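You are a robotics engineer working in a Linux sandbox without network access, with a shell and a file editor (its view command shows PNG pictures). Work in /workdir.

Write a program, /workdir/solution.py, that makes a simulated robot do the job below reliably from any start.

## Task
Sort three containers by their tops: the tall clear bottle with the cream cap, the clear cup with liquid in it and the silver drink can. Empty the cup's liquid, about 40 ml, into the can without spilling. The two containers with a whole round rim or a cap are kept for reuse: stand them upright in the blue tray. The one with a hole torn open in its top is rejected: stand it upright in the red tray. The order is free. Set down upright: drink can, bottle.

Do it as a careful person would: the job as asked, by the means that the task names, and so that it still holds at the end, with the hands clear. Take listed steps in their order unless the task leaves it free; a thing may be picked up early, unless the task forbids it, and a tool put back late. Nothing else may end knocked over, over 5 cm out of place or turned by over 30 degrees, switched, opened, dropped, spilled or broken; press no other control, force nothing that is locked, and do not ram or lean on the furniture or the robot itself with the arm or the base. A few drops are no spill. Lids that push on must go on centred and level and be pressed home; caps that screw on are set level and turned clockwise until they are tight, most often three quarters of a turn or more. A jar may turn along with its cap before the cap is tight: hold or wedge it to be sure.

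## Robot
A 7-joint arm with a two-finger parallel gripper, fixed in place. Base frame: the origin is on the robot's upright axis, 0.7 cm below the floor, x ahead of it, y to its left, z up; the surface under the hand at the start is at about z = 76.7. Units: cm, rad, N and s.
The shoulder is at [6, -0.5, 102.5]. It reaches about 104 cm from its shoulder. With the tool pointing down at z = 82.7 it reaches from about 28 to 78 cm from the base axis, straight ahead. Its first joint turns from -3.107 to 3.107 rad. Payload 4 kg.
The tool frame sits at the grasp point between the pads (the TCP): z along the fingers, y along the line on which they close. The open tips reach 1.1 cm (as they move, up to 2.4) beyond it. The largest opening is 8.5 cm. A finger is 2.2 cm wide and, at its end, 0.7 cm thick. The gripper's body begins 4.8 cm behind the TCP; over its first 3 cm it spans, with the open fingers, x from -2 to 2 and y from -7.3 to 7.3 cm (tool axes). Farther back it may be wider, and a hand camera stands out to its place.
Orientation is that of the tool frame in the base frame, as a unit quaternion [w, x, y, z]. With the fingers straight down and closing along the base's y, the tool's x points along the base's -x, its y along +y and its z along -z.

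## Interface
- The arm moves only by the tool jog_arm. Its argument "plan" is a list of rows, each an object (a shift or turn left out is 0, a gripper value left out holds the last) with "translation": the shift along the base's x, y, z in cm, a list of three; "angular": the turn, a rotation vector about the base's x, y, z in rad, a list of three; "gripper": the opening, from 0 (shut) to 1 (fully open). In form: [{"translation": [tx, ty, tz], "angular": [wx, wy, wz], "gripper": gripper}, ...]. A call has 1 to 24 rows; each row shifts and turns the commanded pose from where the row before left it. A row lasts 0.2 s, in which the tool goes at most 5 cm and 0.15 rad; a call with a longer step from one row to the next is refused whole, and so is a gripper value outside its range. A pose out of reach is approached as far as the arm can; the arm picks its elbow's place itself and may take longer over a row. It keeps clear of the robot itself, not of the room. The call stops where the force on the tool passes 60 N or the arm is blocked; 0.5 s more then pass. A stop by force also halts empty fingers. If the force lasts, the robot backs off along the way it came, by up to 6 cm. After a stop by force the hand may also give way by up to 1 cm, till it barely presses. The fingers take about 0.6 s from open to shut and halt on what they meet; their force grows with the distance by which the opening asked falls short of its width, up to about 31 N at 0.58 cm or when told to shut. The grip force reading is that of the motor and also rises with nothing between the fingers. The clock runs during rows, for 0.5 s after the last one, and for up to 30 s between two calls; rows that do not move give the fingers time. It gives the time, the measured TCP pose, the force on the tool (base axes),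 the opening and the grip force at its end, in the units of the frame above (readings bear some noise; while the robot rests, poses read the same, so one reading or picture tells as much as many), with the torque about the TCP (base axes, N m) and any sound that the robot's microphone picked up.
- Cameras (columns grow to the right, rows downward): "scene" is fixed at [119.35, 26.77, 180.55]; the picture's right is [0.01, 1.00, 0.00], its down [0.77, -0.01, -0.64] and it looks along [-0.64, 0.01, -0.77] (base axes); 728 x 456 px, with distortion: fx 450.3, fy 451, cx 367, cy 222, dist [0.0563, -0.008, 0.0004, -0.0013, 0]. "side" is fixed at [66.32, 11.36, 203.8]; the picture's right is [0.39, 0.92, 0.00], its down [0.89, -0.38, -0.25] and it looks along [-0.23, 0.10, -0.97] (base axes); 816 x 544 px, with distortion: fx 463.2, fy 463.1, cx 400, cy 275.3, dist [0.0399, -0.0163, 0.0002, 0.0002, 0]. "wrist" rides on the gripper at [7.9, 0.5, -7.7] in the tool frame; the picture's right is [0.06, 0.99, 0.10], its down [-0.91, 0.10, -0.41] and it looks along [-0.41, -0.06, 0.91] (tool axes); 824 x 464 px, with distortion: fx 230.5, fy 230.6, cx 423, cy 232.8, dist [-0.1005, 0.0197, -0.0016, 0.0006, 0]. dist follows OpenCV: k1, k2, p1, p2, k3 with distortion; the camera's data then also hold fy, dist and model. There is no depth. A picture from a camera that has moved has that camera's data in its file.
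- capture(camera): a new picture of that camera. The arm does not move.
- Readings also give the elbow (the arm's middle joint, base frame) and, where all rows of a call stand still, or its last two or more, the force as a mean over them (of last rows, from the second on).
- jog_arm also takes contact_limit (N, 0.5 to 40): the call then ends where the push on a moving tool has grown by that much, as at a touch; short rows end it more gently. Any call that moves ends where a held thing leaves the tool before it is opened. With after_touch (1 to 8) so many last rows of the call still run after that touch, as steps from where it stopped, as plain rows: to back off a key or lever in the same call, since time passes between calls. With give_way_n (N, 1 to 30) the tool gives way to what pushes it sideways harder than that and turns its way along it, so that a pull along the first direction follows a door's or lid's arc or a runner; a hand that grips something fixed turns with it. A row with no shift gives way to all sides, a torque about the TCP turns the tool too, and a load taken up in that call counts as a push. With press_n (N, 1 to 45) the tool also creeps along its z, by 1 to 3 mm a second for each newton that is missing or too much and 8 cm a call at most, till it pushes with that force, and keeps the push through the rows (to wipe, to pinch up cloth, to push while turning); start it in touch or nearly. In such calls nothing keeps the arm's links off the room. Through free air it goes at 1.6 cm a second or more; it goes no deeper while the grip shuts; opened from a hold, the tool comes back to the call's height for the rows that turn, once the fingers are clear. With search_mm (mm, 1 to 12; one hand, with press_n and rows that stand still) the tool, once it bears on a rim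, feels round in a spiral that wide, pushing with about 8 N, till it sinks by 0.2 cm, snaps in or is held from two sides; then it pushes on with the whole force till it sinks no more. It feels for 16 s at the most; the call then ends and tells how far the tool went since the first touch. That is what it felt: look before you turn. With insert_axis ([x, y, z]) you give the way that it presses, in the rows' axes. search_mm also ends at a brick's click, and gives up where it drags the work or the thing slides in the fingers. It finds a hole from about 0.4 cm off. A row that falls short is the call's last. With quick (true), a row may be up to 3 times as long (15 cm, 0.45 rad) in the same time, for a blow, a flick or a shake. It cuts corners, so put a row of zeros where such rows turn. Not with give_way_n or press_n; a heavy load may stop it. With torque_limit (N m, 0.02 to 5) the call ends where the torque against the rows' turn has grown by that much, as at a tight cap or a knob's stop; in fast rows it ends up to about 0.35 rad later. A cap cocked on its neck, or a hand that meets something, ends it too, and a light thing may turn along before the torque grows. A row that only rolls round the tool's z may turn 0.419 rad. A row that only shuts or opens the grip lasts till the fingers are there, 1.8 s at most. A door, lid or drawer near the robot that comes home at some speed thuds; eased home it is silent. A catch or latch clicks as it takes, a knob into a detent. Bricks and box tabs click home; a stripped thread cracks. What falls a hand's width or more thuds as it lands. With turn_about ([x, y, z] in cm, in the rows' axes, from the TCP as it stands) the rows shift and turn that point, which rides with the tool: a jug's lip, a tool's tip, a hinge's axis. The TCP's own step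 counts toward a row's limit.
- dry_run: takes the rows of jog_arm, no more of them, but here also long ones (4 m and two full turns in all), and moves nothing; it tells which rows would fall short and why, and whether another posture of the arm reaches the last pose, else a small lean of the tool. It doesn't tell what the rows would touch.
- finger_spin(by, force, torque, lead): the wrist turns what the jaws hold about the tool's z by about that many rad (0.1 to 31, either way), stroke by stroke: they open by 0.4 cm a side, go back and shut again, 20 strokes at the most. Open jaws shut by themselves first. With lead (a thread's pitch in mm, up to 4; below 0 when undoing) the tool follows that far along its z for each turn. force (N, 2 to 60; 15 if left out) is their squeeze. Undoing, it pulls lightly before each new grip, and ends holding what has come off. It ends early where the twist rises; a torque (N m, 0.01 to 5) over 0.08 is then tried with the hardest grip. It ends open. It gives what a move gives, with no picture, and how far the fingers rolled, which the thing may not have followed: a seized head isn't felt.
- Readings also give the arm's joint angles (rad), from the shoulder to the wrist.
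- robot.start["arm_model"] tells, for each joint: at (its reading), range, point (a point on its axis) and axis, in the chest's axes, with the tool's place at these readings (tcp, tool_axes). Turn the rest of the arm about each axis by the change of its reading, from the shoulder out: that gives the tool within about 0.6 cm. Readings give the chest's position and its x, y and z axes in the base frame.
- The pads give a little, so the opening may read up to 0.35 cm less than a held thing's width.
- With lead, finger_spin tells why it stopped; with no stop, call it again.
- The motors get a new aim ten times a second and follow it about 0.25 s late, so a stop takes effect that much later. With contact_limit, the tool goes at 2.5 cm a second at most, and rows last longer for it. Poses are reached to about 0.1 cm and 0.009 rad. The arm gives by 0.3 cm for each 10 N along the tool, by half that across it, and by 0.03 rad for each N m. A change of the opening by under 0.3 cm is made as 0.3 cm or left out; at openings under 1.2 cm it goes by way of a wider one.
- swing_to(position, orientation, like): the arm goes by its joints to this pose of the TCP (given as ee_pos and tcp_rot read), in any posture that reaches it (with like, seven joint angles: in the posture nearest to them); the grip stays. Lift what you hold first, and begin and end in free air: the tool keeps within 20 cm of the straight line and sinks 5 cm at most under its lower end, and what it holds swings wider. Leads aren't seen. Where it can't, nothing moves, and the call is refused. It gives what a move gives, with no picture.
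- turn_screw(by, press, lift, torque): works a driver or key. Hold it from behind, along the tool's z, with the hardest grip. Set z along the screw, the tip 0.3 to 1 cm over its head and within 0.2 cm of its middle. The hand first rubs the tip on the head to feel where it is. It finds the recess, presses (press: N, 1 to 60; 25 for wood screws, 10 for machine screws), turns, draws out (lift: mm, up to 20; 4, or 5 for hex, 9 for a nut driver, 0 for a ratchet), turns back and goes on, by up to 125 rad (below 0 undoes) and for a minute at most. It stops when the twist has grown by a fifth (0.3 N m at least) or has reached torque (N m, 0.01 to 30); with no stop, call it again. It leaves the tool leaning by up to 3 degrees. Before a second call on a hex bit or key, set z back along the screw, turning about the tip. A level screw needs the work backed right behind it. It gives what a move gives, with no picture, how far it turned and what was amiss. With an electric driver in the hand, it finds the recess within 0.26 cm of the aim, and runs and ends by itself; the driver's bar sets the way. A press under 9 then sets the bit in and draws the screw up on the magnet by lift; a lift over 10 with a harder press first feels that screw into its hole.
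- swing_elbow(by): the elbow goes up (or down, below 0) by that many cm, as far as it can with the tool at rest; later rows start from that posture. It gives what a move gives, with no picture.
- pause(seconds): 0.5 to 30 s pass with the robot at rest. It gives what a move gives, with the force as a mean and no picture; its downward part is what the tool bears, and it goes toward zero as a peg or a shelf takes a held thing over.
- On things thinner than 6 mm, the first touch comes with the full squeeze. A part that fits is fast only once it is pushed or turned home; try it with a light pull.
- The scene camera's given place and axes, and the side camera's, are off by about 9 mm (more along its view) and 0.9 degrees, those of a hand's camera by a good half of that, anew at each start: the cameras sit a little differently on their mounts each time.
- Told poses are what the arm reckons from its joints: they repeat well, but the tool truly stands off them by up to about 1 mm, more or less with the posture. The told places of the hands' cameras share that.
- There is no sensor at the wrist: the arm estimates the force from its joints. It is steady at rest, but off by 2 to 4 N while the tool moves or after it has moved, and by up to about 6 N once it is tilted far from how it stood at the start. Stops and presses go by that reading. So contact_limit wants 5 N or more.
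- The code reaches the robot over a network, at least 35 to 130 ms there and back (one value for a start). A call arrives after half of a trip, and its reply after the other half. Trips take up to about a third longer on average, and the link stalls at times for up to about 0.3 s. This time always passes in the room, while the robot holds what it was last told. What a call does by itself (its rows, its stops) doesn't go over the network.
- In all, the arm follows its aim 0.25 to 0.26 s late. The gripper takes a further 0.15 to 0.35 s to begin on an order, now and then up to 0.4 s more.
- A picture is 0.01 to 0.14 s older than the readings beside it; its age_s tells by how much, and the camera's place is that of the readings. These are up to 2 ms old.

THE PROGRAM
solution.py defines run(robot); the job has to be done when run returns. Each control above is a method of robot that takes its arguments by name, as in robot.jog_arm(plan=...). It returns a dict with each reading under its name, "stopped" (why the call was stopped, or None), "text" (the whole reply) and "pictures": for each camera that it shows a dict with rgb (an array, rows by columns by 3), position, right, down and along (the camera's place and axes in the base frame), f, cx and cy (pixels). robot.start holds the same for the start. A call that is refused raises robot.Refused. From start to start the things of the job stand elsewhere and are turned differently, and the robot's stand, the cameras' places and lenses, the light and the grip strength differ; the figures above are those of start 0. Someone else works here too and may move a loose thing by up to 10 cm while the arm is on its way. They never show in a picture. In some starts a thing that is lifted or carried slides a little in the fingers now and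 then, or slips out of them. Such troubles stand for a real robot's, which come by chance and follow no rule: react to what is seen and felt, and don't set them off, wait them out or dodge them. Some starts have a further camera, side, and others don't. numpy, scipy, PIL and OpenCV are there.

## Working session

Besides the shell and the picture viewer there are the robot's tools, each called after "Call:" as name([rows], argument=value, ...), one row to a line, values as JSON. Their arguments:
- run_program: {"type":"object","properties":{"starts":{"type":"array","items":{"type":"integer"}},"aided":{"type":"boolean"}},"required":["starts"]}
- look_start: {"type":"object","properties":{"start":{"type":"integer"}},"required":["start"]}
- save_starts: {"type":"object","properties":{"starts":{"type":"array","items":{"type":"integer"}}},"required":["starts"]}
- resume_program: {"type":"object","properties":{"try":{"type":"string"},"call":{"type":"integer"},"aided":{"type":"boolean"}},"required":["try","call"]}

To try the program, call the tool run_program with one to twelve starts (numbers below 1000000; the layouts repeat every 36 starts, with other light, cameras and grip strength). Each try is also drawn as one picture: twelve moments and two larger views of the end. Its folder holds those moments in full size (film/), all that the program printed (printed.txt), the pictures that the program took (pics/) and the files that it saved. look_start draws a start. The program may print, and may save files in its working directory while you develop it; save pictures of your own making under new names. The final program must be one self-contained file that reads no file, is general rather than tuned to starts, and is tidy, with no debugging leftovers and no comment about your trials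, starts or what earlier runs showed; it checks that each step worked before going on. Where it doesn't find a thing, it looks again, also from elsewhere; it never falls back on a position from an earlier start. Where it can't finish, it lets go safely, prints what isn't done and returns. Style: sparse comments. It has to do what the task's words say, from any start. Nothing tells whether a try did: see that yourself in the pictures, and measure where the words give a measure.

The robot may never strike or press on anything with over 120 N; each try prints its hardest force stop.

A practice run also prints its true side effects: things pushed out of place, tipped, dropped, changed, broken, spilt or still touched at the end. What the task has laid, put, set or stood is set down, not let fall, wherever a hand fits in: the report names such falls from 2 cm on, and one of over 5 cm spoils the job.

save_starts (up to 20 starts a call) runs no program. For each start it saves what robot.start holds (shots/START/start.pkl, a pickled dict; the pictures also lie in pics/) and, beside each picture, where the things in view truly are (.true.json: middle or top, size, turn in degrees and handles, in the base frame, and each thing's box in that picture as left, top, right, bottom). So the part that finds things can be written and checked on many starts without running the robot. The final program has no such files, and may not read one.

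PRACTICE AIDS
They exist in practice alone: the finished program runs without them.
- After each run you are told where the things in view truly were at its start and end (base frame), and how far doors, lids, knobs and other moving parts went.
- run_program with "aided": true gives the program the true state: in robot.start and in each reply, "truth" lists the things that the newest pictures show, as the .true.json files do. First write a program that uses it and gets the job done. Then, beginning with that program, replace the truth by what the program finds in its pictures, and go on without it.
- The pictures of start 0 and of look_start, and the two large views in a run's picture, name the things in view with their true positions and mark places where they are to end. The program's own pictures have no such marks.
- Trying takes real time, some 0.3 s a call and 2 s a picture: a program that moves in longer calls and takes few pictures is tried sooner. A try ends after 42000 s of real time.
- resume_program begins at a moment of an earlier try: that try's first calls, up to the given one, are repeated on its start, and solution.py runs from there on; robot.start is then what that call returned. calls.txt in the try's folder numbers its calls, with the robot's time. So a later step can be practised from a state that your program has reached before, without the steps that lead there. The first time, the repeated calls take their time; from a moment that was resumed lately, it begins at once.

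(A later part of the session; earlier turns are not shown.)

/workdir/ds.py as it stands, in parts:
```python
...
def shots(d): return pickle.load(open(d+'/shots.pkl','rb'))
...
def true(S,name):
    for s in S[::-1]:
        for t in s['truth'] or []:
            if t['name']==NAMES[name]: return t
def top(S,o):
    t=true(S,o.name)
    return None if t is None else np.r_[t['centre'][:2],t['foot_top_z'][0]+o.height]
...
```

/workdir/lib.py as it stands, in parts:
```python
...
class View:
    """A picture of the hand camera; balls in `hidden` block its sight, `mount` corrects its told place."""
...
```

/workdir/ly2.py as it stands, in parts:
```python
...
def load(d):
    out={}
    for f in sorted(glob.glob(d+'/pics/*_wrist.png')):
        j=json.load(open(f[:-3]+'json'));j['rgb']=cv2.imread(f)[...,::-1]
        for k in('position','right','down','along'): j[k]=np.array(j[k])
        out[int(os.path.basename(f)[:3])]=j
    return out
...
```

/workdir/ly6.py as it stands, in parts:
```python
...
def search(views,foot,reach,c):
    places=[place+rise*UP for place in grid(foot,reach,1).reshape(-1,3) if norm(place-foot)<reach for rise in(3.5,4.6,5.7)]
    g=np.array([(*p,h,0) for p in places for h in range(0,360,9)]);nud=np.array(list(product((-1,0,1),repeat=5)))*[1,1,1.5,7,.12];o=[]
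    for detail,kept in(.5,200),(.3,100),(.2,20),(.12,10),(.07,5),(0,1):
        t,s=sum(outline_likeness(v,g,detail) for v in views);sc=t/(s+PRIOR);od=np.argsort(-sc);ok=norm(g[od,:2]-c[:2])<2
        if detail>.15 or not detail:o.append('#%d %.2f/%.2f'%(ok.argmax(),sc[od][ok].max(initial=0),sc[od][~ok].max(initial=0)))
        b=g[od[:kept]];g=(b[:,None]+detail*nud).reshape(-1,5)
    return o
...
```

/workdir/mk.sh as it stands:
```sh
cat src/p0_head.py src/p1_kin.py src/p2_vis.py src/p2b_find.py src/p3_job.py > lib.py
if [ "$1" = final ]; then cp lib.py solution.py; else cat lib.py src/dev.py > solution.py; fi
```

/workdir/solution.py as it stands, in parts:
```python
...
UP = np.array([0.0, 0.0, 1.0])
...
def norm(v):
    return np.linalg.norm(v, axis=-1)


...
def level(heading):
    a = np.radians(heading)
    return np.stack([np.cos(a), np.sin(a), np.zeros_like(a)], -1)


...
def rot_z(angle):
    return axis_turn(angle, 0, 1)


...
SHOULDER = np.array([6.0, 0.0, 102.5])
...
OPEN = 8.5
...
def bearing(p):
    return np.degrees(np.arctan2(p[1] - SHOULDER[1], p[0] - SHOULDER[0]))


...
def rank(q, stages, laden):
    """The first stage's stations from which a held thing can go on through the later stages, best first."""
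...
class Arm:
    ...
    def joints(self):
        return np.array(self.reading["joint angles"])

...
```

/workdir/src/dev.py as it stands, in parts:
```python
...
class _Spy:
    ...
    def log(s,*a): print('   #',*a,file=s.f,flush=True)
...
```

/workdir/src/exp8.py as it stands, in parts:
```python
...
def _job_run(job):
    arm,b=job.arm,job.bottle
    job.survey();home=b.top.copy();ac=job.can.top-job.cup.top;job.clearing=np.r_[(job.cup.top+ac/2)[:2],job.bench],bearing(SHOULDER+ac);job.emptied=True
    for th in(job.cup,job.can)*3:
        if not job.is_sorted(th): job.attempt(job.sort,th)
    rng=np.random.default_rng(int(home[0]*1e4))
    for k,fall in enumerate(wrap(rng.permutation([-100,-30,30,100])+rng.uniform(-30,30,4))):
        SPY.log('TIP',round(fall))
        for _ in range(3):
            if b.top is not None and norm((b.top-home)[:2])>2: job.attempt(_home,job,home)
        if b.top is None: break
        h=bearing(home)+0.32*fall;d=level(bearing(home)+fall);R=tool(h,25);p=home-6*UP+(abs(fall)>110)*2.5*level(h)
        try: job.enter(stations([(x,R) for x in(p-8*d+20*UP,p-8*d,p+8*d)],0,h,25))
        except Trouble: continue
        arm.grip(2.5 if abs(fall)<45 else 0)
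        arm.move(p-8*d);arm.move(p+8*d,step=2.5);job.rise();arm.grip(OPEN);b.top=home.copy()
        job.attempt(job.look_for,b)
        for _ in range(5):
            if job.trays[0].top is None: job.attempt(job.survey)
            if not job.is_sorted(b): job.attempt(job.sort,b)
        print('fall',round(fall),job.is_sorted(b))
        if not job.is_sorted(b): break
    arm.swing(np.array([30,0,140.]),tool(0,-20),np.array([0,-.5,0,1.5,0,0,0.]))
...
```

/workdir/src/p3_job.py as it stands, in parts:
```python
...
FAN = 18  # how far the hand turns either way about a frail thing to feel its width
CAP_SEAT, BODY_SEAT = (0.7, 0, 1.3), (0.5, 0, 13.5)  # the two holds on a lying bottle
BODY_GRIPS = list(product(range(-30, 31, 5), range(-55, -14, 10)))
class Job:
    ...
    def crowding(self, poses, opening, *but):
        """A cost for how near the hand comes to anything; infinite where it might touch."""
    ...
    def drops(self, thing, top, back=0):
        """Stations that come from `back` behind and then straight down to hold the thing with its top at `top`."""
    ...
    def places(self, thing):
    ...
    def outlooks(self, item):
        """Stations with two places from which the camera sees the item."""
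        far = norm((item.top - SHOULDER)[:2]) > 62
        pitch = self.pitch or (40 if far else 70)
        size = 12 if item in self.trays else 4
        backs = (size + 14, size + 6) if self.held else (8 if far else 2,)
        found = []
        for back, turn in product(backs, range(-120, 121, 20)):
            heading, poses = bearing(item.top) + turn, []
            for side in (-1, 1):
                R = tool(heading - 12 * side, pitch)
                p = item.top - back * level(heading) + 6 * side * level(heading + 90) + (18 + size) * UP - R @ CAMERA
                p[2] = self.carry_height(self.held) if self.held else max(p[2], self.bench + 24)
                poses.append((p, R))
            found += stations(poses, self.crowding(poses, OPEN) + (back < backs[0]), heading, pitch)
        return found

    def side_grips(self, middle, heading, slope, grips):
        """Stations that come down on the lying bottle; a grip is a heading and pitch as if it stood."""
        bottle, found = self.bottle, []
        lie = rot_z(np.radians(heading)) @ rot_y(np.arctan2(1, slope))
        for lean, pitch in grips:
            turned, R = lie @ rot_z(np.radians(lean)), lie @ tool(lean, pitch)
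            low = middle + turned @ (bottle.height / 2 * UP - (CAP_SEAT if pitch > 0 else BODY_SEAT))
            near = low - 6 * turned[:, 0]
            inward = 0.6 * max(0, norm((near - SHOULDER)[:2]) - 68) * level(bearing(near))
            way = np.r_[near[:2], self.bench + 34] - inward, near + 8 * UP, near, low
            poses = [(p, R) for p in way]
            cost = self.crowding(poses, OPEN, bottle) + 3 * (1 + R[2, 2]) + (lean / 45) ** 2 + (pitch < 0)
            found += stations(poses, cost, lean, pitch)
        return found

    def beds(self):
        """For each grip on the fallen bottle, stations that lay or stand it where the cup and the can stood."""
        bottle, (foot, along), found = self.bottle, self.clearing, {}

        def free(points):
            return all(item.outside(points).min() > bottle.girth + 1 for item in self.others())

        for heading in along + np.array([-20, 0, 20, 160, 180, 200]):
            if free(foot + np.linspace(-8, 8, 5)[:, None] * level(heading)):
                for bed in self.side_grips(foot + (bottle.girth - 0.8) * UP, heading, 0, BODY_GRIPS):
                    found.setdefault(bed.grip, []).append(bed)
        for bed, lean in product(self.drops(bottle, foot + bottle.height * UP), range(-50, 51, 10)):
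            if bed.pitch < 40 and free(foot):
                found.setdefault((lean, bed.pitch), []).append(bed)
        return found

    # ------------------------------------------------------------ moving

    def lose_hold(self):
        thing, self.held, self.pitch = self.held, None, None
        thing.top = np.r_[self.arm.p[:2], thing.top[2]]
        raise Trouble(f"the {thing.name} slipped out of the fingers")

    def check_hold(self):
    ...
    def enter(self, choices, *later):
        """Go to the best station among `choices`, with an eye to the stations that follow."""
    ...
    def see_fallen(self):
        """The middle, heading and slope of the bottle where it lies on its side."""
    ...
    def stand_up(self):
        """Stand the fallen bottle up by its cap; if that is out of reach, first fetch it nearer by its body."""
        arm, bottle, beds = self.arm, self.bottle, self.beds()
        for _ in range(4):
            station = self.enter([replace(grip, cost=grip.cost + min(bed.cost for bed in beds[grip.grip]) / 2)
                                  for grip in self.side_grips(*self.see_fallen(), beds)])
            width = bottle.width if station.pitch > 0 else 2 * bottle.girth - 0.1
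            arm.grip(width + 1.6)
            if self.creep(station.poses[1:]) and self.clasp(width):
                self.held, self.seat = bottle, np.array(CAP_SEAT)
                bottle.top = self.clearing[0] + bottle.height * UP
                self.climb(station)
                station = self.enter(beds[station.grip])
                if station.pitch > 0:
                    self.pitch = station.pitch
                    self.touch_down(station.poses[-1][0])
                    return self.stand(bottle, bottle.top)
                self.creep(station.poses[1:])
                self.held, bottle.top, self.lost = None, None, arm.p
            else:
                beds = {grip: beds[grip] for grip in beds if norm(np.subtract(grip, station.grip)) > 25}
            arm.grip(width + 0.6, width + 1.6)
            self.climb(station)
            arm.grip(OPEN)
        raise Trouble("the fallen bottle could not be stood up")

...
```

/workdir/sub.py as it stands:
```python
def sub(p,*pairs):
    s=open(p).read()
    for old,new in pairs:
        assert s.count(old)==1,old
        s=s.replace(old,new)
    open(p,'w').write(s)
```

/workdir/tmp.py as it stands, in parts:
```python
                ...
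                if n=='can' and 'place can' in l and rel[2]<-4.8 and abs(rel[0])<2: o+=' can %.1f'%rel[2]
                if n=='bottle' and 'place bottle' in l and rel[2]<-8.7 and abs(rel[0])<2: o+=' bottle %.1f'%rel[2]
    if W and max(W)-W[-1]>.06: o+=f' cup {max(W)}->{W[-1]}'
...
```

```bash
cd /workdir && cat src/p2_vis.py src/p2b_find.py
```

```text
# ---------------------------------------------------------------- the hand camera

@dataclass(eq=False)
class View:
    """A picture of the hand camera; balls in `hidden` block its sight, `mount` corrects its told place."""
    picture: dict
    hidden: list
    mount: np.ndarray

    def __post_init__(self):
        told = self.picture
        self.rgb = np.ascontiguousarray(told["rgb"], np.uint8)
        self.f = told["f"]
        self.lens = np.array([[self.f, 0, told["cx"]], [0, told.get("fy", self.f), told["cy"]], [0, 0, 1]])
        self.dist = np.array(told.get("dist", np.zeros(5)), float)
        axes = Rotation.from_matrix(np.column_stack([told["right"], told["down"], told["along"]]))
        self.p = told["position"] + axes.apply(self.mount[:3])
        self.R = (axes * Rotation.from_rotvec(self.mount[3:])).as_matrix()

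        rows, columns = self.rgb.shape[:2]
        fan = self.rays(np.stack(np.meshgrid(np.arange(1.5, columns, 4), np.arange(1.5, rows, 4)), -1))
        self.widest = (fan @ self.R[:, 2]).min() ** -2 - 1
        balls = np.reshape(self.hidden, (-1, 4))
        to = balls[:, :3] - self.p
        free = (fan @ to.T < np.sqrt(np.maximum(norm(to) ** 2 - balls[:, 3] ** 2, 0))).all(-1)
        free = cv2.resize(np.uint8(free), (columns, rows), interpolation=cv2.INTER_NEAREST)
        self.clear = cv2.erode(free, np.ones((7, 7)), borderValue=0)

    def rays(self, pixels):
        flat = cv2.undistortPointsIter(np.array(pixels, float).reshape(-1, 1, 2), self.lens, self.dist,
                                       None, None, (3, 40, 1e-8))[:, 0]
        return (unit(np.c_[flat, np.ones(len(flat))]) @ self.R.T).reshape(np.shape(pixels)[:-1] + (3,))

    def project(self, points):
        local = (points - self.p) @ self.R
        x, y = np.moveaxis(local[..., :2] / np.maximum(local[..., 2:], 1e-3), -1, 0)
        k1, k2, p1, p2, k3 = self.dist
        r = np.minimum(x * x + y * y, self.widest)
        gain = 1 + r * (k1 + r * (k2 + r * k3)) + np.clip(2 * (p1 * y + p2 * x), -0.1, 0.1)
        return np.stack([x * gain + p2 * r, y * gain + p1 * r], -1) * np.diag(self.lens)[:2] + self.lens[:2, 2]

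    def colours(self, points, detail):
        """The Lab colours at level points, smoothed over `detail` cm, and which of the points are in sight."""
        pixels = self.project(points)
        sigma = max(0.6, detail * self.f / max(self.p[2] - points[0, 0, 2], 5))
        (left, right), (top, bottom) = (np.clip([x.min() - 5 * sigma, x.max() + 5 * sigma], 0, size - 1).astype(int)
                                        for x, size in zip(pixels.T, self.clear.T.shape))
        patch = blur(lab(self.rgb[top:bottom + 1, left:right + 1]), sigma)
        return sample(patch, pixels - (left, top)), sample(self.clear, pixels)


def lab(rgb):
    return cv2.cvtColor(np.float32(rgb) / 255, cv2.COLOR_RGB2Lab) * np.float32([1, 1.5, 1.5])


def sample(image, pixels):
    pixels = np.clip(pixels, -9, 9999).astype(np.float32)
    return cv2.remap(image, pixels[..., 0], pixels[..., 1], cv2.INTER_LINEAR)


def blur(image, sigma):
    return cv2.GaussianBlur(image, (0, 0), sigma)


def grain_of(image):
    """Edges as complex numbers, of size up to 1 and at twice the angle of their normals."""
    slope = (cv2.Scharr(image, -1, 1, 0) + 1j * cv2.Scharr(image, -1, 0, 1)) / 32
    return (slope ** 2).sum(-1) / ((np.abs(slope) ** 2).sum(-1) + 0.3)


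def spread(image, kernel):
    return cv2.filter2D(np.float32(image), -1, np.float32(kernel), borderType=cv2.BORDER_CONSTANT)


def grid(middle, reach, cell):
    steps = cell * np.arange(-int(reach / cell), int(reach / cell) + 1)
    x, y = np.meshgrid(steps, steps)
    return middle + np.stack([x, y, 0 * x], -1)


def peak(score):
    return np.unravel_index(score.argmax(), score.shape)


def on_level(eyes, rays, z):
    return eyes + rays * (z - eyes[:, 2:]) / rays[:, 2:]


def soften(errors, scale):
    """Residuals whose squares level off beyond `scale`, so that strays count little."""
    return np.sign(errors) * scale * np.sqrt(np.log1p((errors / scale) ** 2))


def calibrate(views):
    """The shift and turn of the camera on its mount that makes the rays to like features meet."""
    views = [replace(view, mount=np.zeros(6)) for view in views]
    sift = cv2.SIFT_create(1500, contrastThreshold=0.02, enable_precise_upscale=True)
    rays, marks = [], []
    for view in views:
        spots, mark = sift.detectAndCompute(cv2.cvtColor(view.rgb, cv2.COLOR_RGB2GRAY), view.clear)
        rays.append(view.rays([spot.pt for spot in spots]) if len(spots) > 1 else np.zeros((0, 3)))
        marks.append(np.sqrt(mark / mark.sum(1, keepdims=True)) if len(spots) > 1 else None)
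    first = np.cumsum([0] + [len(r) for r in rays])
    links = []
    for i, j in combinations([k for k, mark in enumerate(marks) if mark is not None], 2):
        gap = 1 - marks[i] @ marks[j].T
        own, mate = np.arange(len(gap)), gap.argmin(1)
        best, second = np.partition(gap, 1, axis=1)[:, :2].T
        askew = (unit(np.cross(views[j].p - views[i].p, rays[i])) * rays[j][mate]).sum(1)
        good = (best < 0.6 * second) & (gap.argmin(0)[mate] == own) & (np.abs(askew) < 0.06)
        links += zip(first[i] + own[good], first[j] + mate[good])
    if len(links) < 50:
        raise Trouble("the pictures show too little")
    track = connected_components(coo_matrix((np.ones(len(links)), np.transpose(links)), (first[-1],) * 2), False)[1]
    R = np.repeat([view.R for view in views], np.diff(first), 0)
    p = np.repeat([view.p for view in views], np.diff(first), 0)
    local = np.einsum("nji,nj->ni", R, np.vstack(rays))

    def misses(mount, used):
        which = np.unique(track[used], return_inverse=True)[1]
        along = np.einsum("nij,nj->ni", R[used], Rotation.from_rotvec(mount[3:]).apply(local[used]))
        eye = p[used] + R[used] @ mount[:3]
        depth = np.ones(len(eye))
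        for _ in range(2):
            across = (np.eye(3) - along[:, :, None] * along[:, None]) / depth[:, None, None] ** 2
            a, b = np.zeros((which.max() + 1, 3, 3)) + 1e-14 * np.eye(3), np.zeros((which.max() + 1, 3, 1))
            np.add.at(a, which, across)
            np.add.at(b, which, across @ eye[..., None])
            to = np.linalg.solve(a, b)[which, :, 0] - eye
            depth = np.clip((to * along).sum(1), 5, 150)
        return np.cross(to, along) / depth[:, None] * views[0].f

    mount, linked = np.zeros(6), np.bincount(track)[track] > 1
    likely = np.repeat([0.6, 0.01], 3)
    for limit in (15, 5, 2, 1.2, 1.2):
        used = linked & ~np.isin(track, track[linked][norm(misses(mount, linked)) > limit])
        mount = least_squares(lambda m: np.r_[misses(m, used).ravel(), 0.3 * m / likely], mount,
                              loss="soft_l1", f_scale=limit / 4, x_scale=likely).x
    return mount


# ---------------------------------------------------------------- finding things

# Edges of the bottle's cap, label and body: depth, radius and angle from the side that faces the eye.
BOTTLE_SIDES = [*product((0.5, 1.5, 2.5), [1.61], (-1.52, 1.52)),
                *product((7.5, 9.5, 11.5, 13.5, 16), [3.37], (-1.48, 1.48))]
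BOTTLE_RIMS = [*product((0, 2.95), [1.61], (-0.8, -0.3, 0.3, 0.8)), *product((6.85, 14), [3.37], (-1, -0.4, 0.4, 1))]


def find_tray(tray, views, middle, reach):
    """The tray as it stands within `reach` of `middle`, or None."""
    cell = 0.5
    points = grid(middle, reach + 16, cell)
    tints = [blur(np.log(view.rgb + np.float32(6)) @ np.float32(tray.colour), 1) for view in views]
    total = count = 0
    for view, tint in zip(views, tints):
        pixels = view.project(points)
        seen = sample(view.clear, pixels)
        total, count = total + seen * np.minimum(sample(tint, pixels), 0.6), count + seen
    seen, mean = np.minimum(count, 1), total / np.maximum(count, 1)
    away = norm(points - middle) / reach
    near = (away <= 1) * (1 - 0.1 * away)
    fits = []
    for heading in range(0, 180, 6):
        beyond = replace(tray, top=np.zeros(3), heading=heading).outside(grid(0, 16, cell))
        zones = beyond < -0.3, (beyond > 0.5) & (beyond < 3.5)
        areas = [np.maximum(spread(seen, zone), 1) for zone in zones]
        inner, outer = (spread(mean, zone) / area for zone, area in zip(zones, areas))
        score = near * (inner - outer) / np.sqrt(1 / areas[0] + 1 / areas[1])
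        at = peak(score)
        if inner[at] > 0.1 and inner[at] - outer[at] > 0.2 and areas[0][at] > 0.5 * zones[0].sum():
            fits.append((score[at], heading, points[at], (inner[at] + outer[at]) / 2))
    if not fits:
        return None

    _, heading, top, divide = max(fits)
    eyes, rays = [], []
    for view, tint in zip(views, tints):
        mask = cv2.morphologyEx(np.uint8(tint > divide), cv2.MORPH_OPEN, np.ones((3, 3)))
        outline = np.argwhere(cv2.morphologyEx(mask, cv2.MORPH_GRADIENT, np.ones((3, 3))) * view.clear)
        if len(outline):
            rays += [ray for ray in view.rays(outline[:, ::-1]) if ray[2] < -0.3]
            eyes += [view.p] * (len(rays) - len(eyes))
    eyes, rays = np.reshape(eyes, (-1, 3)), np.reshape(rays, (-1, 3))

    def placed(x):
        return replace(tray, top=x[:3], heading=x[3], half=x[4:])

    def off_outline(x):
        return np.min([placed(x).outside(on_level(eyes, rays, x[2] - down)) + 0.1 * down
                       for down in np.linspace(0, tray.height, 4)], 0)

    x = first = np.r_[top, heading, tray.half]
    slack = np.array([3, 3, 1.5, 10, 0.3, 0.3] if len(views) > 2 else [3, 3, 0.01, 10, 0.01, 0.01])
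    for limit in (2.0, 0.6):
        close = np.abs(off_outline(x)) < limit
        eyes, rays = eyes[close], rays[close]
        x = least_squares(lambda x: np.r_[soften(off_outline(x), limit / 4), (x - first) / slack], x).x
    return placed(x) if len(rays) > 100 else None


def ring_map(view, points, radius):
    """For each point of a grid, how well edges follow a level ring around it, and how much of that is in sight."""
    cell = norm(points[0, 1] - points[0, 0])
    patch, seen = view.colours(points, 0.4 * cell)
    grain = seen * grain_of(blur(patch, 0.8))
    x, y, _ = np.moveaxis(grid(0, radius + 3 * cell, cell), -1, 0)
    ring = np.exp(-((np.hypot(x, y) - radius) / cell) ** 2)
    ring, twice = ring / ring.sum(), 2 * np.arctan2(y, x)
    return spread(grain.real, ring * np.cos(twice)) + spread(grain.imag, ring * np.sin(twice)), spread(seen, ring)


def likeness(rings, views, middle, reach, cell=0.12):
    """A level grid around `middle`, and how well the rings (depth, radius) show below each of its points."""
    points = grid(middle, reach + 4, cell)
    total, weight = 0, 0.22 * len(rings)
    for view in views:
        if not sample(view.clear, view.project(points[::16, ::16])).any():
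            continue
        away = norm(view.p - points)
        worth = (max(view.p[2] - middle[2], 0) / away) ** 2 * np.minimum(1, 35 / away)
        for depth, radius in rings:
            score, seen = ring_map(view, points - depth * UP, radius)
            total, weight = total + worth * score, weight + worth * seen
    return points, np.where(np.abs(points - middle).max(-1) <= reach, total / weight, -1)


def best_place(rings, views, middle, reach):
    points, score = likeness(rings, views, middle, reach)
    return score.max(), points[peak(score)]


def fit_ring(views, top, radius, slack):
    """The middle of the level ring that fits the edges; `slack` is how far its height and radius may change."""
    x = first = np.r_[top, radius]
    spokes = level(np.arange(0, 360, 4.0))
    for span in (0.4, 0.25, 0.2):
        steps = np.linspace(-span, span, 33)
        points = x[:3] + (x[3] + steps)[:, None] * spokes[:, None]
        eyes, edges = [], []
        for view in views:
            patch, seen = view.colours(points, 0.04)
            slope = norm(np.gradient(blur(patch, 1), axis=1))
            edge = points[np.arange(len(spokes)), (slope * np.exp(-(steps / span) ** 2)).argmax(1)]
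            edges.append(edge[seen.all(1) & (unit(view.p - top)[2] > 0.5)])
            eyes.append(np.tile(view.p, (len(edges[-1]), 1)))
        eyes, edges = np.vstack(eyes), np.vstack(edges)

        def errors(x):
            off = norm(on_level(eyes, edges - eyes, x[2]) - x[:3]) - x[3]
            return np.r_[soften(off, 0.06), 0.1 * (x - first) / np.r_[1, 1, slack]]

        x = least_squares(errors, x).x
    return x[:3]


def fit_top(thing, views, top, bench):
    """The thing's top from several views; a sunken lid must not make it seem shorter than it is."""
    top = fit_ring(views, top, thing.radius, (1, 0.3))
    return np.r_[top[:2], max(top[2], bench + thing.height)]


def distinct(guesses, apart):
    """The guesses (quality, place) that have no better one nearby, best first."""
    kept = []
    for quality, place in sorted(guesses, key=lambda guess: -guess[0]):
        if all(norm(place - other) > apart for _, other in kept):
            kept.append((quality, place))
    return kept


def likely_places(rings, views, middle, reach):
    """The three best places for the rings; a wide reach is searched coarsely and tile by tile."""
    half, cell = (17, 0.2) if reach > 17 else (reach, 0.12)
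    guesses = []
    for tile in grid(middle, reach, 2 * half).reshape(-1, 3):
        points, score = likeness(rings, views, tile, half, cell)
        score[norm(points - middle) > reach] = -1
        for _ in range(3):
            place = points[peak(score)].copy()
            guesses.append((score.max(), place))
            score[norm(points - place) < 2.5] = -1
    return [place for _, place in distinct(guesses, 2.5)[:3]]


def sightings(thing, views, foot, reach, least):
    """Where several views show the thing's top within `reach` of `foot`, on the bench or a mat; best first."""
    places = [place for rise in (0.1, 1.1)
              for place in likely_places(thing.rings, views, foot + (thing.height + rise) * UP, reach)]
    guesses = [best_place(thing.rings, views, place + z * UP, 1) for place in places for z in np.linspace(-0.6, 0.6, 5)]
    return [fit_top(thing, views, top, foot[2]) for quality, top in distinct(guesses, 5) if quality > least]


def spot_thing(thing, view, middle, reach):
    """The thing's top if one view shows it within `reach` of `middle` and on that very level; else None."""
    quality, top = best_place(thing.rings, [view], middle, reach)
    return fit_ring([view], top, thing.radius, (0.001, 0.3)) if quality > 0.48 else None


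def find_seat(thing, view, seat):
    """Where a held thing's top is now, in axes that stand at the TCP with the fingers closing along y; or None."""
    guesses = []
    for rise in np.linspace(-2, 1.6, 19):
        points, score = likeness(thing.rings[:2], [view], seat + rise * UP, 2)
        score -= 0.04 * norm(points - seat) + (np.abs(points[..., 1]) > 0.45)
        guesses.append((score.max(), points[peak(score)]))
    quality, top = max(guesses, key=lambda guess: guess[0])
    return fit_ring([view], top, thing.radius, (0.3, 0.001)) if quality > 0.25 else None


def find_hole(views, top):
    """The level offset of the dark opening in a can's lid, or None."""
    points = grid(top - 0.35 * UP, 3.2, 0.06)
    away = norm(grid(0, 1.2, 0.06))
    disc, collar = away < 0.6, (away > 0.95) & (away < 1.2)
    score = 0
    for view in views:
        light = np.log(view.colours(points, 0.04)[0][..., 0] + 5)
        darker = np.clip(spread(light, collar / collar.sum() - disc / disc.sum()), -0.5, 0.5)
        score = score + (darker + ring_map(view, points, 0.78)[0]) / len(views)
    offsets = (points - top) * [1, 1, 0]
    score[norm(offsets) > 1.8] = 0
    return offsets[peak(score)] if score.max() > 0.8 else None


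def outline_likeness(view, guesses, detail):
    """For guesses at a lying bottle (middle, heading, slope): how well edges follow it, and how much is in sight."""
    sigma = max(0.8, detail * view.f / np.median(norm(guesses[:, :3] - view.p)))
    grain = view.clear * grain_of(sigma * blur(lab(view.rgb), sigma))
    layers = np.float32(np.dstack([grain.real, grain.imag, view.clear]))
    depth, radius, angle = np.transpose(BOTTLE_SIDES + BOTTLE_RIMS)[..., None]
    found = []
    for part in np.array_split(guesses[:, None], len(guesses) // 4000 + 1):
        axis = unit(level(part[..., 3]) + part[..., 4:] * UP)
        top = part[..., :3] + 9 * axis
        side = unit(np.cross(axis, view.p - top))
        spoke = np.cos(angle) * np.cross(side, axis) + np.sin(angle) * side
        spoke *= np.where((depth == 0) & (((view.p - top) * axis).sum(-1, keepdims=True) > 0), -1, 1)
        points = top - depth * axis + radius * spoke
        pixels = view.project(points)
        run = unit(view.project(points + 0.1 * np.where(abs(angle) > 1.4, axis, np.cross(axis, spoke))) - pixels)
        real, imaginary, seen = np.moveaxis(sample(layers, pixels), -1, 0)
        found.append([-((real - 1j * imaginary) * (run @ [1, 1j]) ** 2).real.mean(1), seen.mean(1)])
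    return np.hstack(found)


def find_fallen(views, foot, reach):
    """The best match for a bottle lying within `reach` of `foot`, on the bench or on clutter, and its quality."""
    places = [place + rise * UP for place in grid(foot, reach, 1).reshape(-1, 3) if norm(place - foot) < reach
              for rise in (3.5, 4.6, 5.7)]
    guesses = np.array([(*place, heading, 0) for place in places for heading in range(0, 360, 9)])
    nudges = np.array(list(product((-1, 0, 1), repeat=5))) * [1, 1, 1.5, 7, 0.12]
    for detail, kept in (0.5, 200), (0.3, 100), (0.2, 20), (0.12, 10), (0.07, 5), (0, 1):
        total, seen = sum((outline_likeness(view, guesses, detail) for view in views), np.zeros((2, len(guesses))))
        score = total / (seen + 0.3)
        best = guesses[np.argsort(-score)[:kept]]
        guesses = (best[:, None] + detail * nudges).reshape(-1, 5)
    return best[0], score.max()
```

```bash
cd /workdir && cat > tv.py <<'E'
import pickle,sys,numpy as np,cv2
from lib import *
sh=pickle.load(open('runs/053_start10/shots.pkl','rb'))
ims=[]
for s in sh:
    if s['n'] in (562,566,569) or (s['tag'].startswith('place bottle') and s['n']<562):
        v=View(s['pic'],s['hidden'],s['mount'])
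        im=v.rgb.copy();im[v.clear==0]=(im[v.clear==0]*0.5+np.array([100,0,0])).clip(0,255)
        cv2.putText(im,str(s['n']),(10,30),0,1,(255,255,0),2);ims.append(im);print(s['n'],s['tag'])
ims=ims[-4:]
cv2.imwrite('tv.png',np.vstack([np.hstack(ims[:2]),np.hstack(ims[2:4])])[...,::-1])
E
python3 tv.py
```

```text
500 place bottle
562 place bottle
566 inspect blue tray
569 inspect blue tray
```

View /workdir/tv.png

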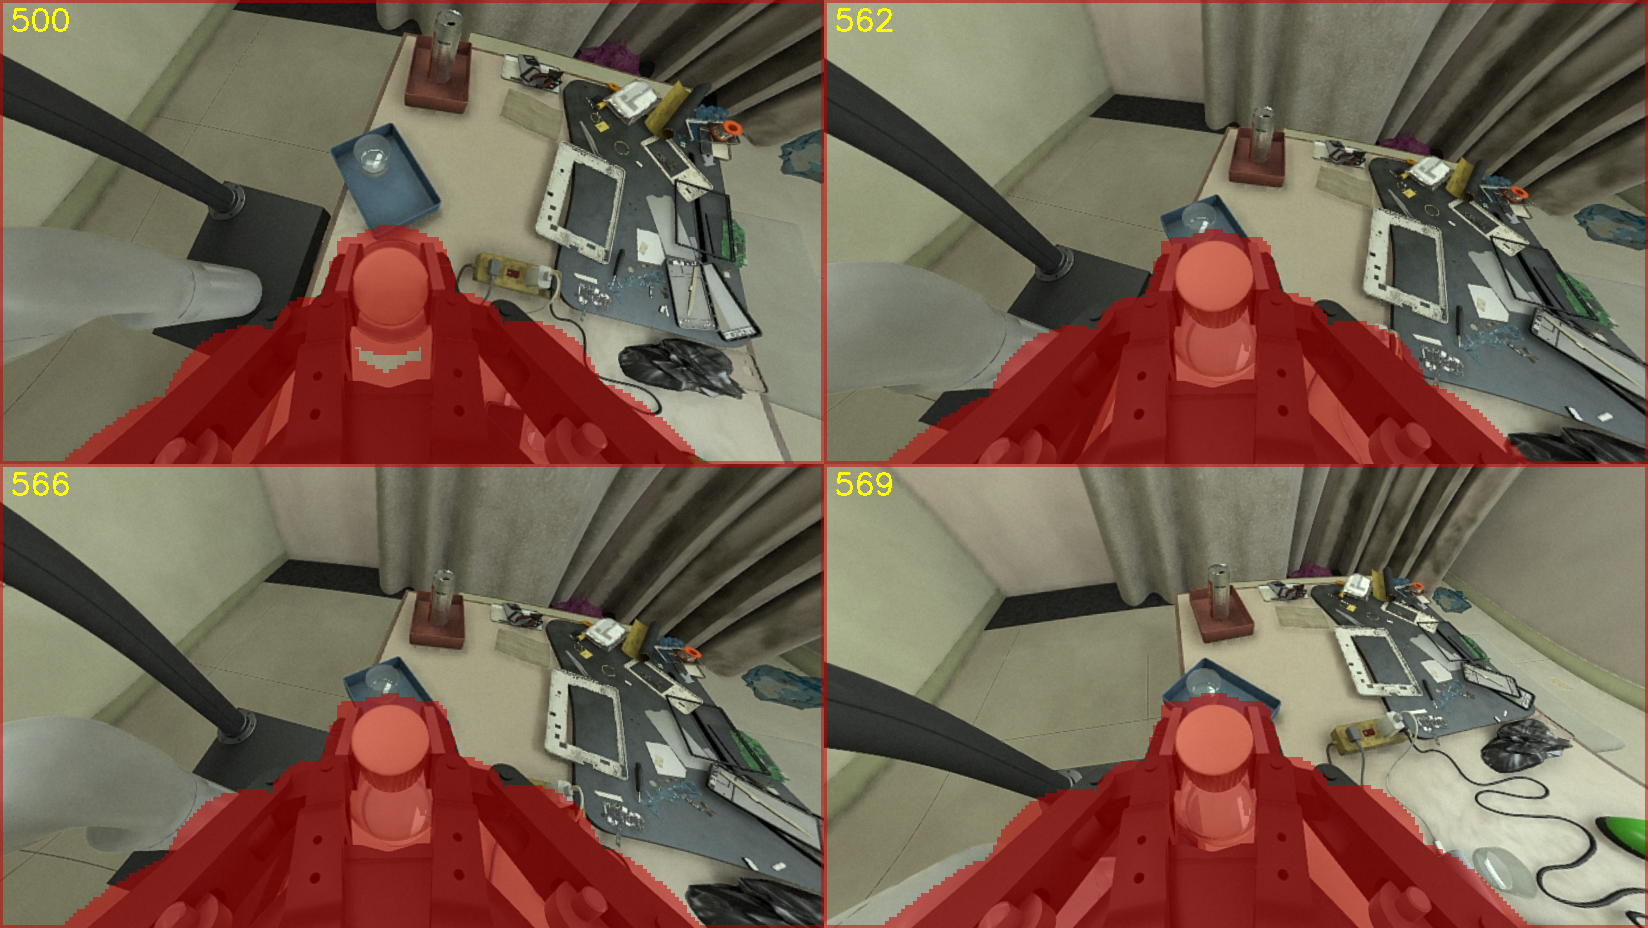

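```bash
cd /workdir && grep -n "width=3.2" src_bak45/p3_job.py; python3 - <<'E'
import glob,re,collections
c=collections.Counter()
for d in sorted(glob.glob('runs/0[234]*')):
    try:L=open(d+'/log.txt').read().split('\n')
    except: continue
    for i,l in enumerate(L):
        if 'capture place bottle' in l:
            m=re.search(r'pitch (\d+)',L[i-1])
            if m: c[(m[1],'None' in L[i+1].split('->')[-1])]+=1
print(c)
E
cat plantest.py; cat ly5.py
```

```text
23:                            seat=(0, 0, 1.4), width=3.2, pitches=(45, 15, 25, 35, 55, 70))
Counter({('45', False): 54, ('35', False): 7, ('15', True): 2, ('30', True): 1, ('25', True): 1})
import json,pickle,time
from ds import *
class Fake:
    def __init__(s,st): s.start=st
for tw in(0,14,-14):
  o=[]
  for way,out,height,turn,pitch in SURVEY:
    R=tool(way+tw+turn,pitch);p=np.r_[(SHOULDER+out*level(way+tw))[:2],76+height]-R@CAMERA
    b=hand_balls(OPEN);o.append((round(float(min([s.cost for s in stations([(p,R)],0,0,0)],default=99)),1),int(((p+b[:,:3]@R.T)[:,2]-b[:,3]).min())))
  print(o)
for i in range(36):
    st=pickle.load(open(f'shots/{i}/start.pkl','rb'));J=Job(Fake(st))
    S=[dict(truth=json.load(open(f'shots/{i}/pics/000_{c}.true.json'))['things']) for c in st['pictures']]
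    for o in J.things+J.trays: o.top=top(S,o)
    for o in J.trays: o.heading=true(S,o.name)['yaw']+90;J.bench=o.top[2]-4
    J.hole=1.27*level(true(S,'can')['yaw']-90)
    q=np.array([0,0,0,1.7,0,1,0.]);out=[];t=time.time()
    def d(s): return f"({wrap(s.heading-bearing(s.poses[-1][0])):.0f},{s.pitch},{s.cost:.1f}{'' if s.joints[0][5]>0 else '-'})"
    for th in J.things:
        S=[J.drops(th,th.top)]+([J.pours()] if th is J.cup else [])+[J.places(th)]
        out.append(th.name+('' if J.outlooks(th) else ' NOLOOK'));laden=False
        while S:
            r=rank(q,S,laden)
            if not r: out.append('NONE %s'%[len(x) for x in S]);break
            s=r[0];out.append(d(s));q=s.joints[0];laden=True;S=[[x for x in y if x.pitch==s.pitch] for y in S[1:]]
        else:
            J.held,J.pitch=th,s.pitch
            if not rank(q,[J.outlooks(th.tray)],True): out.append('NOTRAYLOOK')
            J.held=J.pitch=None
            th.top=s.poses[-1][0]+rot_z(np.radians(s.heading))@th.seat
            if not J.outlooks(th): out.append('NOCHECK')
    print(i,*out,round(time.time()-t,1))
import json,pickle,time
from ds import *
class Fake:
    def __init__(s,st): s.start=st
for i in range(36):
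    st=pickle.load(open(f'shots/{i}/start.pkl','rb'));J=Job(Fake(st))
    S=[dict(truth=json.load(open(f'shots/{i}/pics/000_{c}.true.json'))['things']) for c in st['pictures']]
    for o in J.things+J.trays: o.top=top(S,o)
    for o in J.trays: o.heading=true(S,o.name)['yaw']+90;J.bench=o.top[2]-4
    ac=J.can.top-J.cup.top;J.clearing=np.r_[(J.cup.top+ac/2)[:2],J.bench],bearing(SHOULDER+ac);home=J.bottle.top
    for th in J.cup,J.can:
        s=min(J.places(th),key=lambda s:s.cost);th.top=s.poses[-1][0]+rot_z(np.radians(s.heading))@th.seat
    b=J.bottle;b.top=None;B=J.beds();out=['%d'%len(B.get((0,p),[])) for p in(15,25,35)]+['body',sum(g[1]<0 for g in B),'|']
    for fall in(-90,-60,-30,0,30,60,75,90,180):
        h=bearing(home)+fall;G=J.side_grips(np.r_[home[:2],J.bench+5]+12*level(h),h,0,B)
        g=min(G,key=lambda g:g.cost+min(x.cost for x in B[g.grip])/2,default=None);out.append('NONE' if g is None else '%d,%d(%d)'%(*g.grip,len(B[g.grip])))
    b.top=J.clearing[0]+b.height*UP;r=rank(np.array([0,0,0,1.7,0,1,0.]),[J.drops(b,b.top),J.places(b)],False)
    print(i,*out,'| pick',r[0].pitch if r else None,flush=True)
```

```bash
cd /workdir && python3 - <<'E'
import glob,re,collections
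for d in sorted(glob.glob('runs/0[234]*')):
    try:L=open(d+'/log.txt').read().split('\n')
    except: continue
    for i,l in enumerate(L):
        if 'capture place bottle' in l:
            m=re.search(r'pitch (\d+)',L[i-1])
            if m and int(m[1])<35:
                print(d,m[1]);print('\n'.join(x[:150] for x in L[i:i+12] if '#' in x))
E
python3 plantest.py | awk '{print $1,$(NF-3),$(NF-2),$(NF-1)}' | tr '\n' ';'
```

```text
runs/042_start738496 30
   # find_tray ['blue tray[38.1, 44.43, 79.86] h132'] -> None
   # enter [] -> station turn 108 pitch 30 cost 0.57 q[-0.31, 0.55, 0.0, 1.59, 1.99, -1.24, -1.1]
   # find_tray ['blue tray[38.1, 44.43, 79.86] h132'] -> blue tray[37.81, 44.74, 79.86] h132
   # inspect ['blue tray[37.81, 44.74, 79.86] h132'] -> []
runs/048_start23 15
   # find_tray ['blue tray[37.07, 32.45, 79.57] h124'] -> None
   # enter [] -> station turn 86 pitch 15 cost 1.57 q[-0.7, 0.99, -1.05, 1.29, -0.43, 1.65, 1.85]
   # find_tray ['blue tray[37.07, 32.45, 79.57] h124'] -> None
   # inspect ['blue trayNone h124'] -> []
   # TROUBLE Traceback (most recent call last):
runs/049_start23 15
   # find_tray ['blue tray[37.05, 32.4, 79.58] h124'] -> None
   # enter [] -> station turn 98 pitch 15 cost 1.78 q[-1.31, 0.89, -1.05, 1.51, -0.42, 1.73, 1.99]
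   # find_tray ['blue tray[37.05, 32.4, 79.58] h124'] -> blue tray[37.08, 32.58, 79.58] h123
   # inspect ['blue tray[37.08, 32.58, 79.58] h123'] -> []
   # enter [] -> station turn 60 pitch 15 cost 1.68 q[-0.97, 0.73, -0.9, 1.71, -0.68, 1.46, 2.1]
runs/049_start29 25
   # find_tray ['blue tray[38.6, 39.12, 80.16] h-1'] -> None
   # enter [] -> station turn 77 pitch 25 cost 1.09 q[-0.9, 0.63, -0.75, 1.56, -0.6, 1.61, 2.08]
   # find_tray ['blue tray[38.6, 39.12, 80.16] h-1'] -> blue tray[38.54, 39.14, 80.16] h-1
   # inspect ['blue tray[38.54, 39.14, 80.16] h-1'] -> []
   # enter [] -> station turn 60 pitch 25 cost 1.18 q[-0.45, 0.57, -0.6, 1.6, -0.75, 1.52, 2.09]
[(0.0, (0.0, 113), (0.0,;[(0.0, (0.0, 113), (0.0,;[(0.0, (0.0, 113), (0.0,;0 bottle (10,45,0.4) (20,45,0.3);1 bottle (40,45,0.3) (50,45,0.5);2 bottle (30,45,0.1) (60,45,0.8);3 bottle (30,45,0.1) (50,45,0.4);4 bottle (-20,45,0.2) (-40,45,0.3);5 bottle (-20,45,0.2) (-20,45,0.3);6 bottle (20,45,0.1) (20,45,0.2);7 bottle (30,45,0.1) (20,45,0.3);8 bottle (20,45,0.3) (60,45,0.8);9 bottle (-20,45,0.2-) (-60,45,0.7-);10 bottle (30,45,0.1) (60,45,0.7);11 bottle (0,45,0.3) (-10,45,0.3);12 bottle (30,45,0.1) (60,45,0.9);13 bottle (20,45,0.2) (60,45,1.0);14 bottle (20,45,0.2) (40,45,0.3);15 bottle (-20,45,0.2) (-20,45,0.3);16 bottle (40,45,0.1) (50,45,0.7);17 bottle (-20,45,0.2) (-20,45,0.4);18 bottle (30,45,0.2) (50,45,0.4);19 bottle (20,45,0.2) (50,45,0.5);20 bottle (20,45,0.2) (60,45,1.1);21 bottle (30,45,0.1-) (50,45,0.4-);22 bottle (20,45,0.1) (70,45,1.4);23 bottle (30,35,0.7) (50,35,0.8);24 bottle (10,45,0.3) (50,45,0.5);25 bottle (-30,35,0.7) (-50,35,0.7);26 bottle (10,45,0.3) (20,45,0.4);27 bottle (10,45,0.3) (20,45,0.3);28 bottle (20,35,0.5) (20,35,0.7);29 bottle (10,45,0.4) (20,45,0.6);30 bottle (0,45,0.6) (10,45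,0.3);31 bottle (20,45,0.3) (40,45,0.3);32 bottle (-20,35,0.4) (-50,35,0.7);33 bottle (30,45,0.1) (60,45,0.7);34 bottle (-20,45,0.1) (-20,45,0.2);35 bottle (30,45,0.1) (50,45,0.4);
```

```bash
cd /workdir && python3 - <<'E'
from sub import sub
sub('src/p3_job.py',
("CAP_SEAT, BODY_SEAT = (0.7, 0, 1.3), (0.5, 0, 13.5)","CAP_SEAT, BODY_SEAT = (0.7, 0, 1.3), (0, 0, 13.5)"),
("""        backs = (size + 14, size + 6) if self.held else (8 if far else 2,)
""","""        shadow = max(0, 40 - pitch)  # a flatter hand hides the bench farther ahead
        backs = (size + shadow + 14, size + shadow + 6) if self.held else (8 if far else 2,)
"""),
("""            cost = self.crowding(poses, OPEN, bottle) + 3 * (1 + R[2, 2]) + (lean / 45) ** 2 + (pitch < 0)
""","""            cost = self.crowding(poses, OPEN, bottle) + 3 * (1 + R[2, 2]) + (lean / 45) ** 2 + 2 * (pitch < 0)
"""),
("""        for heading in along + np.array([-20, 0, 20, 160, 180, 200]):
            if free(foot + np.linspace(-8, 8, 5)[:, None] * level(heading)):
                for bed in self.side_grips(foot + (bottle.girth - 0.8) * UP, heading, 0, BODY_GRIPS):
                    found.setdefault(bed.grip, []).append(bed)
        for bed, lean in product(self.drops(bottle, foot + bottle.height * UP), range(-50, 51, 10)):
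            if bed.pitch < 40 and free(foot):
                found.setdefault((lean, bed.pitch), []).append(bed)
        return found
""","""        for bed, lean in product(self.drops(bottle, foot + bottle.height * UP), range(-50, 51, 10)):
            if bed.pitch < 40 and free(foot):
                found.setdefault((lean, bed.pitch), []).append(bed)
        middle, cap_grips = foot + (bottle.girth - 0.8) * UP, list(found)
        for heading in along + np.array([-20, 0, 20, 160, 180, 200]):
            length = foot + np.linspace(-8, 8, 5)[:, None] * level(heading)
            regrips = [station.cost for station in self.side_grips(middle, heading, 0, cap_grips)]
            if regrips and free(length):
                for bed in self.side_grips(middle, heading, 0, BODY_GRIPS):
                    found.setdefault(bed.grip, []).append(replace(bed, cost=bed.cost + min(regrips)))
        return found
"""),
("""            station = self.enter([replace(grip, cost=grip.cost + min(bed.cost for bed in beds[grip.grip]) / 2)
                                  for grip in self.side_grips(*self.see_fallen(), beds)])
""","""            station = self.enter([replace(choice, cost=choice.cost + min(bed.cost for bed in beds[choice.grip]) / 2)
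                                  for choice in self.side_grips(*self.see_fallen(), beds)])
"""),
("""                self.held, bottle.top, self.lost = None, None, arm.p
""","""                self.held, bottle.top, self.lost = None, None, arm.p
                beds = {grip: beds[grip] for grip in beds if grip not in BODY_GRIPS}
"""))
sub('src/exp8.py',("if job.trays[0].top is None: job.attempt","if job.trays[0].top is None and job.surveys<3: job.attempt"),("for _ in range(5):","for _ in range(3):"))
E
sed -i 's/ + 2 \* (pitch < 0)/ + (pitch < 0)/' src/p3_job.py
sh mk.sh && cat src/exp8.py >> solution.py
cat > ly7.py <<'E'
import json,pickle,time
from ds import *
class Fake:
    def __init__(s,st): s.start=st
for i in range(36):
    st=pickle.load(open(f'shots/{i}/start.pkl','rb'));J=Job(Fake(st))
    S=[dict(truth=json.load(open(f'shots/{i}/pics/000_{c}.true.json'))['things']) for c in st['pictures']]
    for o in J.things+J.trays: o.top=top(S,o)
    for o in J.trays: o.heading=true(S,o.name)['yaw']+90;J.bench=o.top[2]-4
    for th in J.cup,J.can:
        s=min(J.places(th),key=lambda s:s.cost);th.top=s.poses[-1][0]+rot_z(np.radians(s.heading))@th.seat
    b=J.bottle;home=b.top;out=[]
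    for far in(5,10):
        b.top=home+far*level(bearing(home));J.held=J.pitch=None
        r=rank(np.array([0,0,0,1.7,0,1,0.]),[J.drops(b,b.top),J.places(b)],False)
        if not r: out.append('NONE r%.0f'%norm((b.top-SHOULDER)[:2]));continue
        J.held,J.pitch,J.seat=b,r[0].pitch,np.array(b.seat)
        pl=rank(r[0].joints[0],[J.places(b)],True)[0]
        o=rank(pl.joints[0],[J.outlooks(b.tray)],True)
        out.append('%d:%s'%(J.pitch,'NOLOOK' if not o else '%.0f'%norm((o[0].poses[0][0]-b.tray.top)[:2])+('' if rank(o[0].joints[-1],[J.places(b)],True) else 'NOBACK')))
    print(i,*out,end='; ',flush=True)
E
python3 ly7.py; echo; python3 ly5.py | cut -c1-170
```

```text
0 35:30 15:38; 1 45:27 35:30; 2 35:30 25:38; 3 45:27 35:30; 4 35:30 25:38; 5 35:30 25:38; 6 45:27 25:38; 7 45:27 35:30; 8 35:30 25:38; 9 35:30 25:38; 10 45:27 35:30; 11 35:30 15:46; 12 35:30 25:38; 13 35:30 25:30; 14 35:30 25:38; 15 35:30 25:38; 16 45:27 35:30; 17 45:27 35:30; 18 45:27 25:38; 19 35:30 25:38; 20 35:30 25:38; 21 45:27 35:30; 22 35:30 25:30; 23 25:38 15:38; 24 35:30 25:30; 25 25:38 15:38; 26 35:30 15:46; 27 35:30 15:46; 28 25:38 15:38; 29 35:30 15:46; 30 35:30 15:46; 31 35:30 25:38; 32 25:38 15:38; 33 45:27 35:30; 34 45:27 25:38; 35 45:27 35:30; 
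0 48 56 70 body 45 | 40,15(48) 20,-45(7) 5,-55(14) 0,-55(19) -5,-55(21) -20,-45(26) NONE -40,15(48) -10,25(56) | pick 45
1 48 58 66 body 45 | 30,15(48) 10,-35(23) 5,-35(23) 0,-35(28) -5,-35(28) -15,-25(24) -50,15(48) -30,15(48) 10,15(48) | pick 45
2 48 54 70 body 45 | 30,15(48) 15,-35(20) 0,-45(26) 0,-45(26) -5,-45(26) -15,-35(20) -50,15(48) -30,15(48) 10,25(54) | pick 45
3 57 66 80 body 45 | 30,15(57) 15,-35(28) 0,-45(23) 0,-35(30) 0,-45(23) -15,-35(15) -50,15(57) -30,15(57) -10,25(66) | pick 45
4 48 56 70 body 45 | 40,15(48) 15,-45(14) 5,-45(19) 0,-45(24) -5,-45(28) -15,-45(26) -20,-25(22) -40,15(48) -10,25(56) | pick 45
5 48 56 70 body 45 | 40,15(48) 15,-45(13) 5,-45(17) 0,-45(24) -5,-45(25) -15,-45(26) -20,-25(25) -40,15(48) -10,25(56) | pick 45
6 56 66 78 body 45 | 40,15(56) 15,-45(26) 5,-45(26) 0,-45(24) -5,-45(24) -15,-45(14) -20,-25(10) -40,15(56) 10,25(66) | pick 45
7 48 62 68 body 42 | 30,15(48) 5,-55(5) 0,-45(8) -5,-45(9) -10,-35(16) -15,-35(15) -50,15(48) -30,15(48) -10,25(62) | pick 45
8 50 62 68 body 45 | 40,15(50) 15,-45(24) 10,-45(28) 0,-45(20) -5,-55(17) -20,-35(11) NONE -40,15(50) 10,25(62) | pick 45
9 55 64 82 body 45 | 40,15(55) 15,-45(13) 10,-45(18) 0,-45(24) -10,-45(28) -15,-45(26) -20,-25(25) -40,15(55) 10,25(64) | pick 45
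10 46 56 66 body 21 | 30,15(46) 15,-35(1) 10,-35(1) 5,-35(1) NONE -15,-25(2) -50,15(46) -30,15(46) -10,25(56) | pick 45
11 52 62 80 body 45 | 40,15(52) 20,-45(3) 5,-55(11) -5,-55(13) -5,-55(13) -20,-45(24) NONE -40,15(52) 10,25(62) | pick 45
12 50 58 78 body 45 | 30,15(50) 15,-35(22) 0,-45(26) 0,-45(26) 0,-45(26) -15,-35(22) -20,-25(20) -30,15(50) -10,25(58) | pick 45
13 46 54 68 body 25 | 40,15(46) 20,-25(14) 10,-45(1) 10,-45(1) 20,-55(3) NONE -20,-15(10) -40,15(46) -10,25(54) | pick 45
14 52 60 80 body 31 | 40,15(52) 15,-45(9) 10,-45(6) 5,-45(6) 5,-55(4) NONE NONE -40,15(52) -10,25(60) | pick 45
15 49 62 74 body 45 | 40,15(49) 15,-45(6) 5,-45(8) 0,-45(15) -5,-45(17) -15,-45(18) -20,-25(29) -40,15(49) 10,25(62) | pick 45
16 50 58 78 body 45 | 30,15(50) 10,-35(31) 5,-35(30) 0,-35(28) -5,-35(24) -10,-35(23) -50,15(50) -30,15(50) 10,25(58) | pick 45
17 50 60 74 body 36 | 30,15(50) 5,-55(5) -5,-55(5) -5,-45(8) -5,-45(8) -15,-35(12) -20,-25(25) -30,15(50) -10,25(60) | pick 45
18 49 60 58 body 45 | 40,15(49) 15,-35(16) 5,-45(20) 0,-45(22) -5,-45(23) -15,-35(27) -20,-25(23) -40,15(49) 10,25(60) | pick 45
19 55 64 80 body 45 | 40,15(55) 15,-45(22) 10,-45(25) 0,-45(27) -10,-45(28) -15,-45(23) -20,-25(18) -40,15(55) -10,25(64) | pick 45
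20 50 60 70 body 45 | 40,15(50) 15,-45(8) 10,-45(15) 0,-45(19) -5,-45(19) -15,-45(20) -20,-25(24) -40,15(50) 10,25(60) | pick 45
21 56 58 88 body 38 | 30,15(56) 15,-35(18) 5,-45(8) 5,-45(8) 0,-45(7) -5,-55(5) -50,15(56) -30,15(56) -10,25(58) | pick 45
22 55 56 82 body 33 | 40,15(55) 15,-45(8) 10,-45(8) 5,-45(5) 5,-55(4) NONE NONE -40,15(55) 10,25(56) | pick 45
23 57 66 80 body 43 | 50,15(57) NONE 10,-55(5) 5,-55(9) -10,-55(15) NONE NONE -50,15(57) 10,25(66) | pick 45
24 48 60 76 body 32 | 40,15(48) 20,-45(8) 15,-45(5) 10,-55(3) 5,-55(2) NONE NONE -40,15(48) -10,25(60) | pick 45
25 58 66 78 body 45 | 50,15(58) 20,-45(21) 10,-55(20) 0,-55(24) -10,-55(23) -20,-45(15) NONE -50,15(58) 10,25(66) | pick 45
26 52 60 82 body 40 | 40,15(52) 20,-55(2) 5,-55(3) 0,-55(3) -5,-55(6) -20,-45(16) NONE -40,15(52) 10,25(60) | pick 45
27 58 66 80 body 33 | 40,15(58) 20,-45(15) 5,-55(4) 5,-55(4) 0,-55(4) NONE NONE -40,15(58) 10,25(66) | pick 45
28 55 68 90 body 45 | 50,15(55) NONE 10,-55(24) 0,-55(22) -10,-55(17) NONE NONE -50,15(55) 10,25(68) | pick 45
29 55 64 82 body 32 | 40,15(55) NONE 0,-55(4) -10,-55(5) -10,-55(5) -20,-45(9) NONE -40,15(55) -10,25(64) | pick 45
30 48 60 76 body 45 | 50,15(48) NONE 5,-55(22) 0,-55(26) -10,-55(22) NONE NONE -50,15(48) 10,25(60) | pick 45
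31 57 68 78 body 45 | 40,15(57) 15,-45(10) 10,-45(13) 0,-45(16) -10,-45(26) -15,-45(25) -20,-35(25) -40,15(57) -10,25(68) | pick 45
32 56 66 80 body 45 | 50,15(56) NONE 10,-55(20) 0,-55(15) -10,-55(13) NONE NONE -50,15(56) 10,25(66) | pick 45
33 49 62 70 body 27 | 30,15(49) 20,-25(15) 10,-35(4) 0,-35(3) -5,-35(1) -15,-25(3) -50,15(49) -30,15(49) -10,25(62) | pick 45
34 48 58 68 body 45 | 40,15(48) 15,-45(19) 5,-45(25) 0,-45(27) -5,-45(26) -15,-45(19) -20,-25(19) -40,15(48) -10,25(58) | pick 45
35 48 58 60 body 43 | 30,15(48) 15,-25(8) -5,-45(9) -10,-45(9) -10,-35(12) -15,-35(13) -50,15(48) -30,15(48) -10,15(48) | pick 45
```

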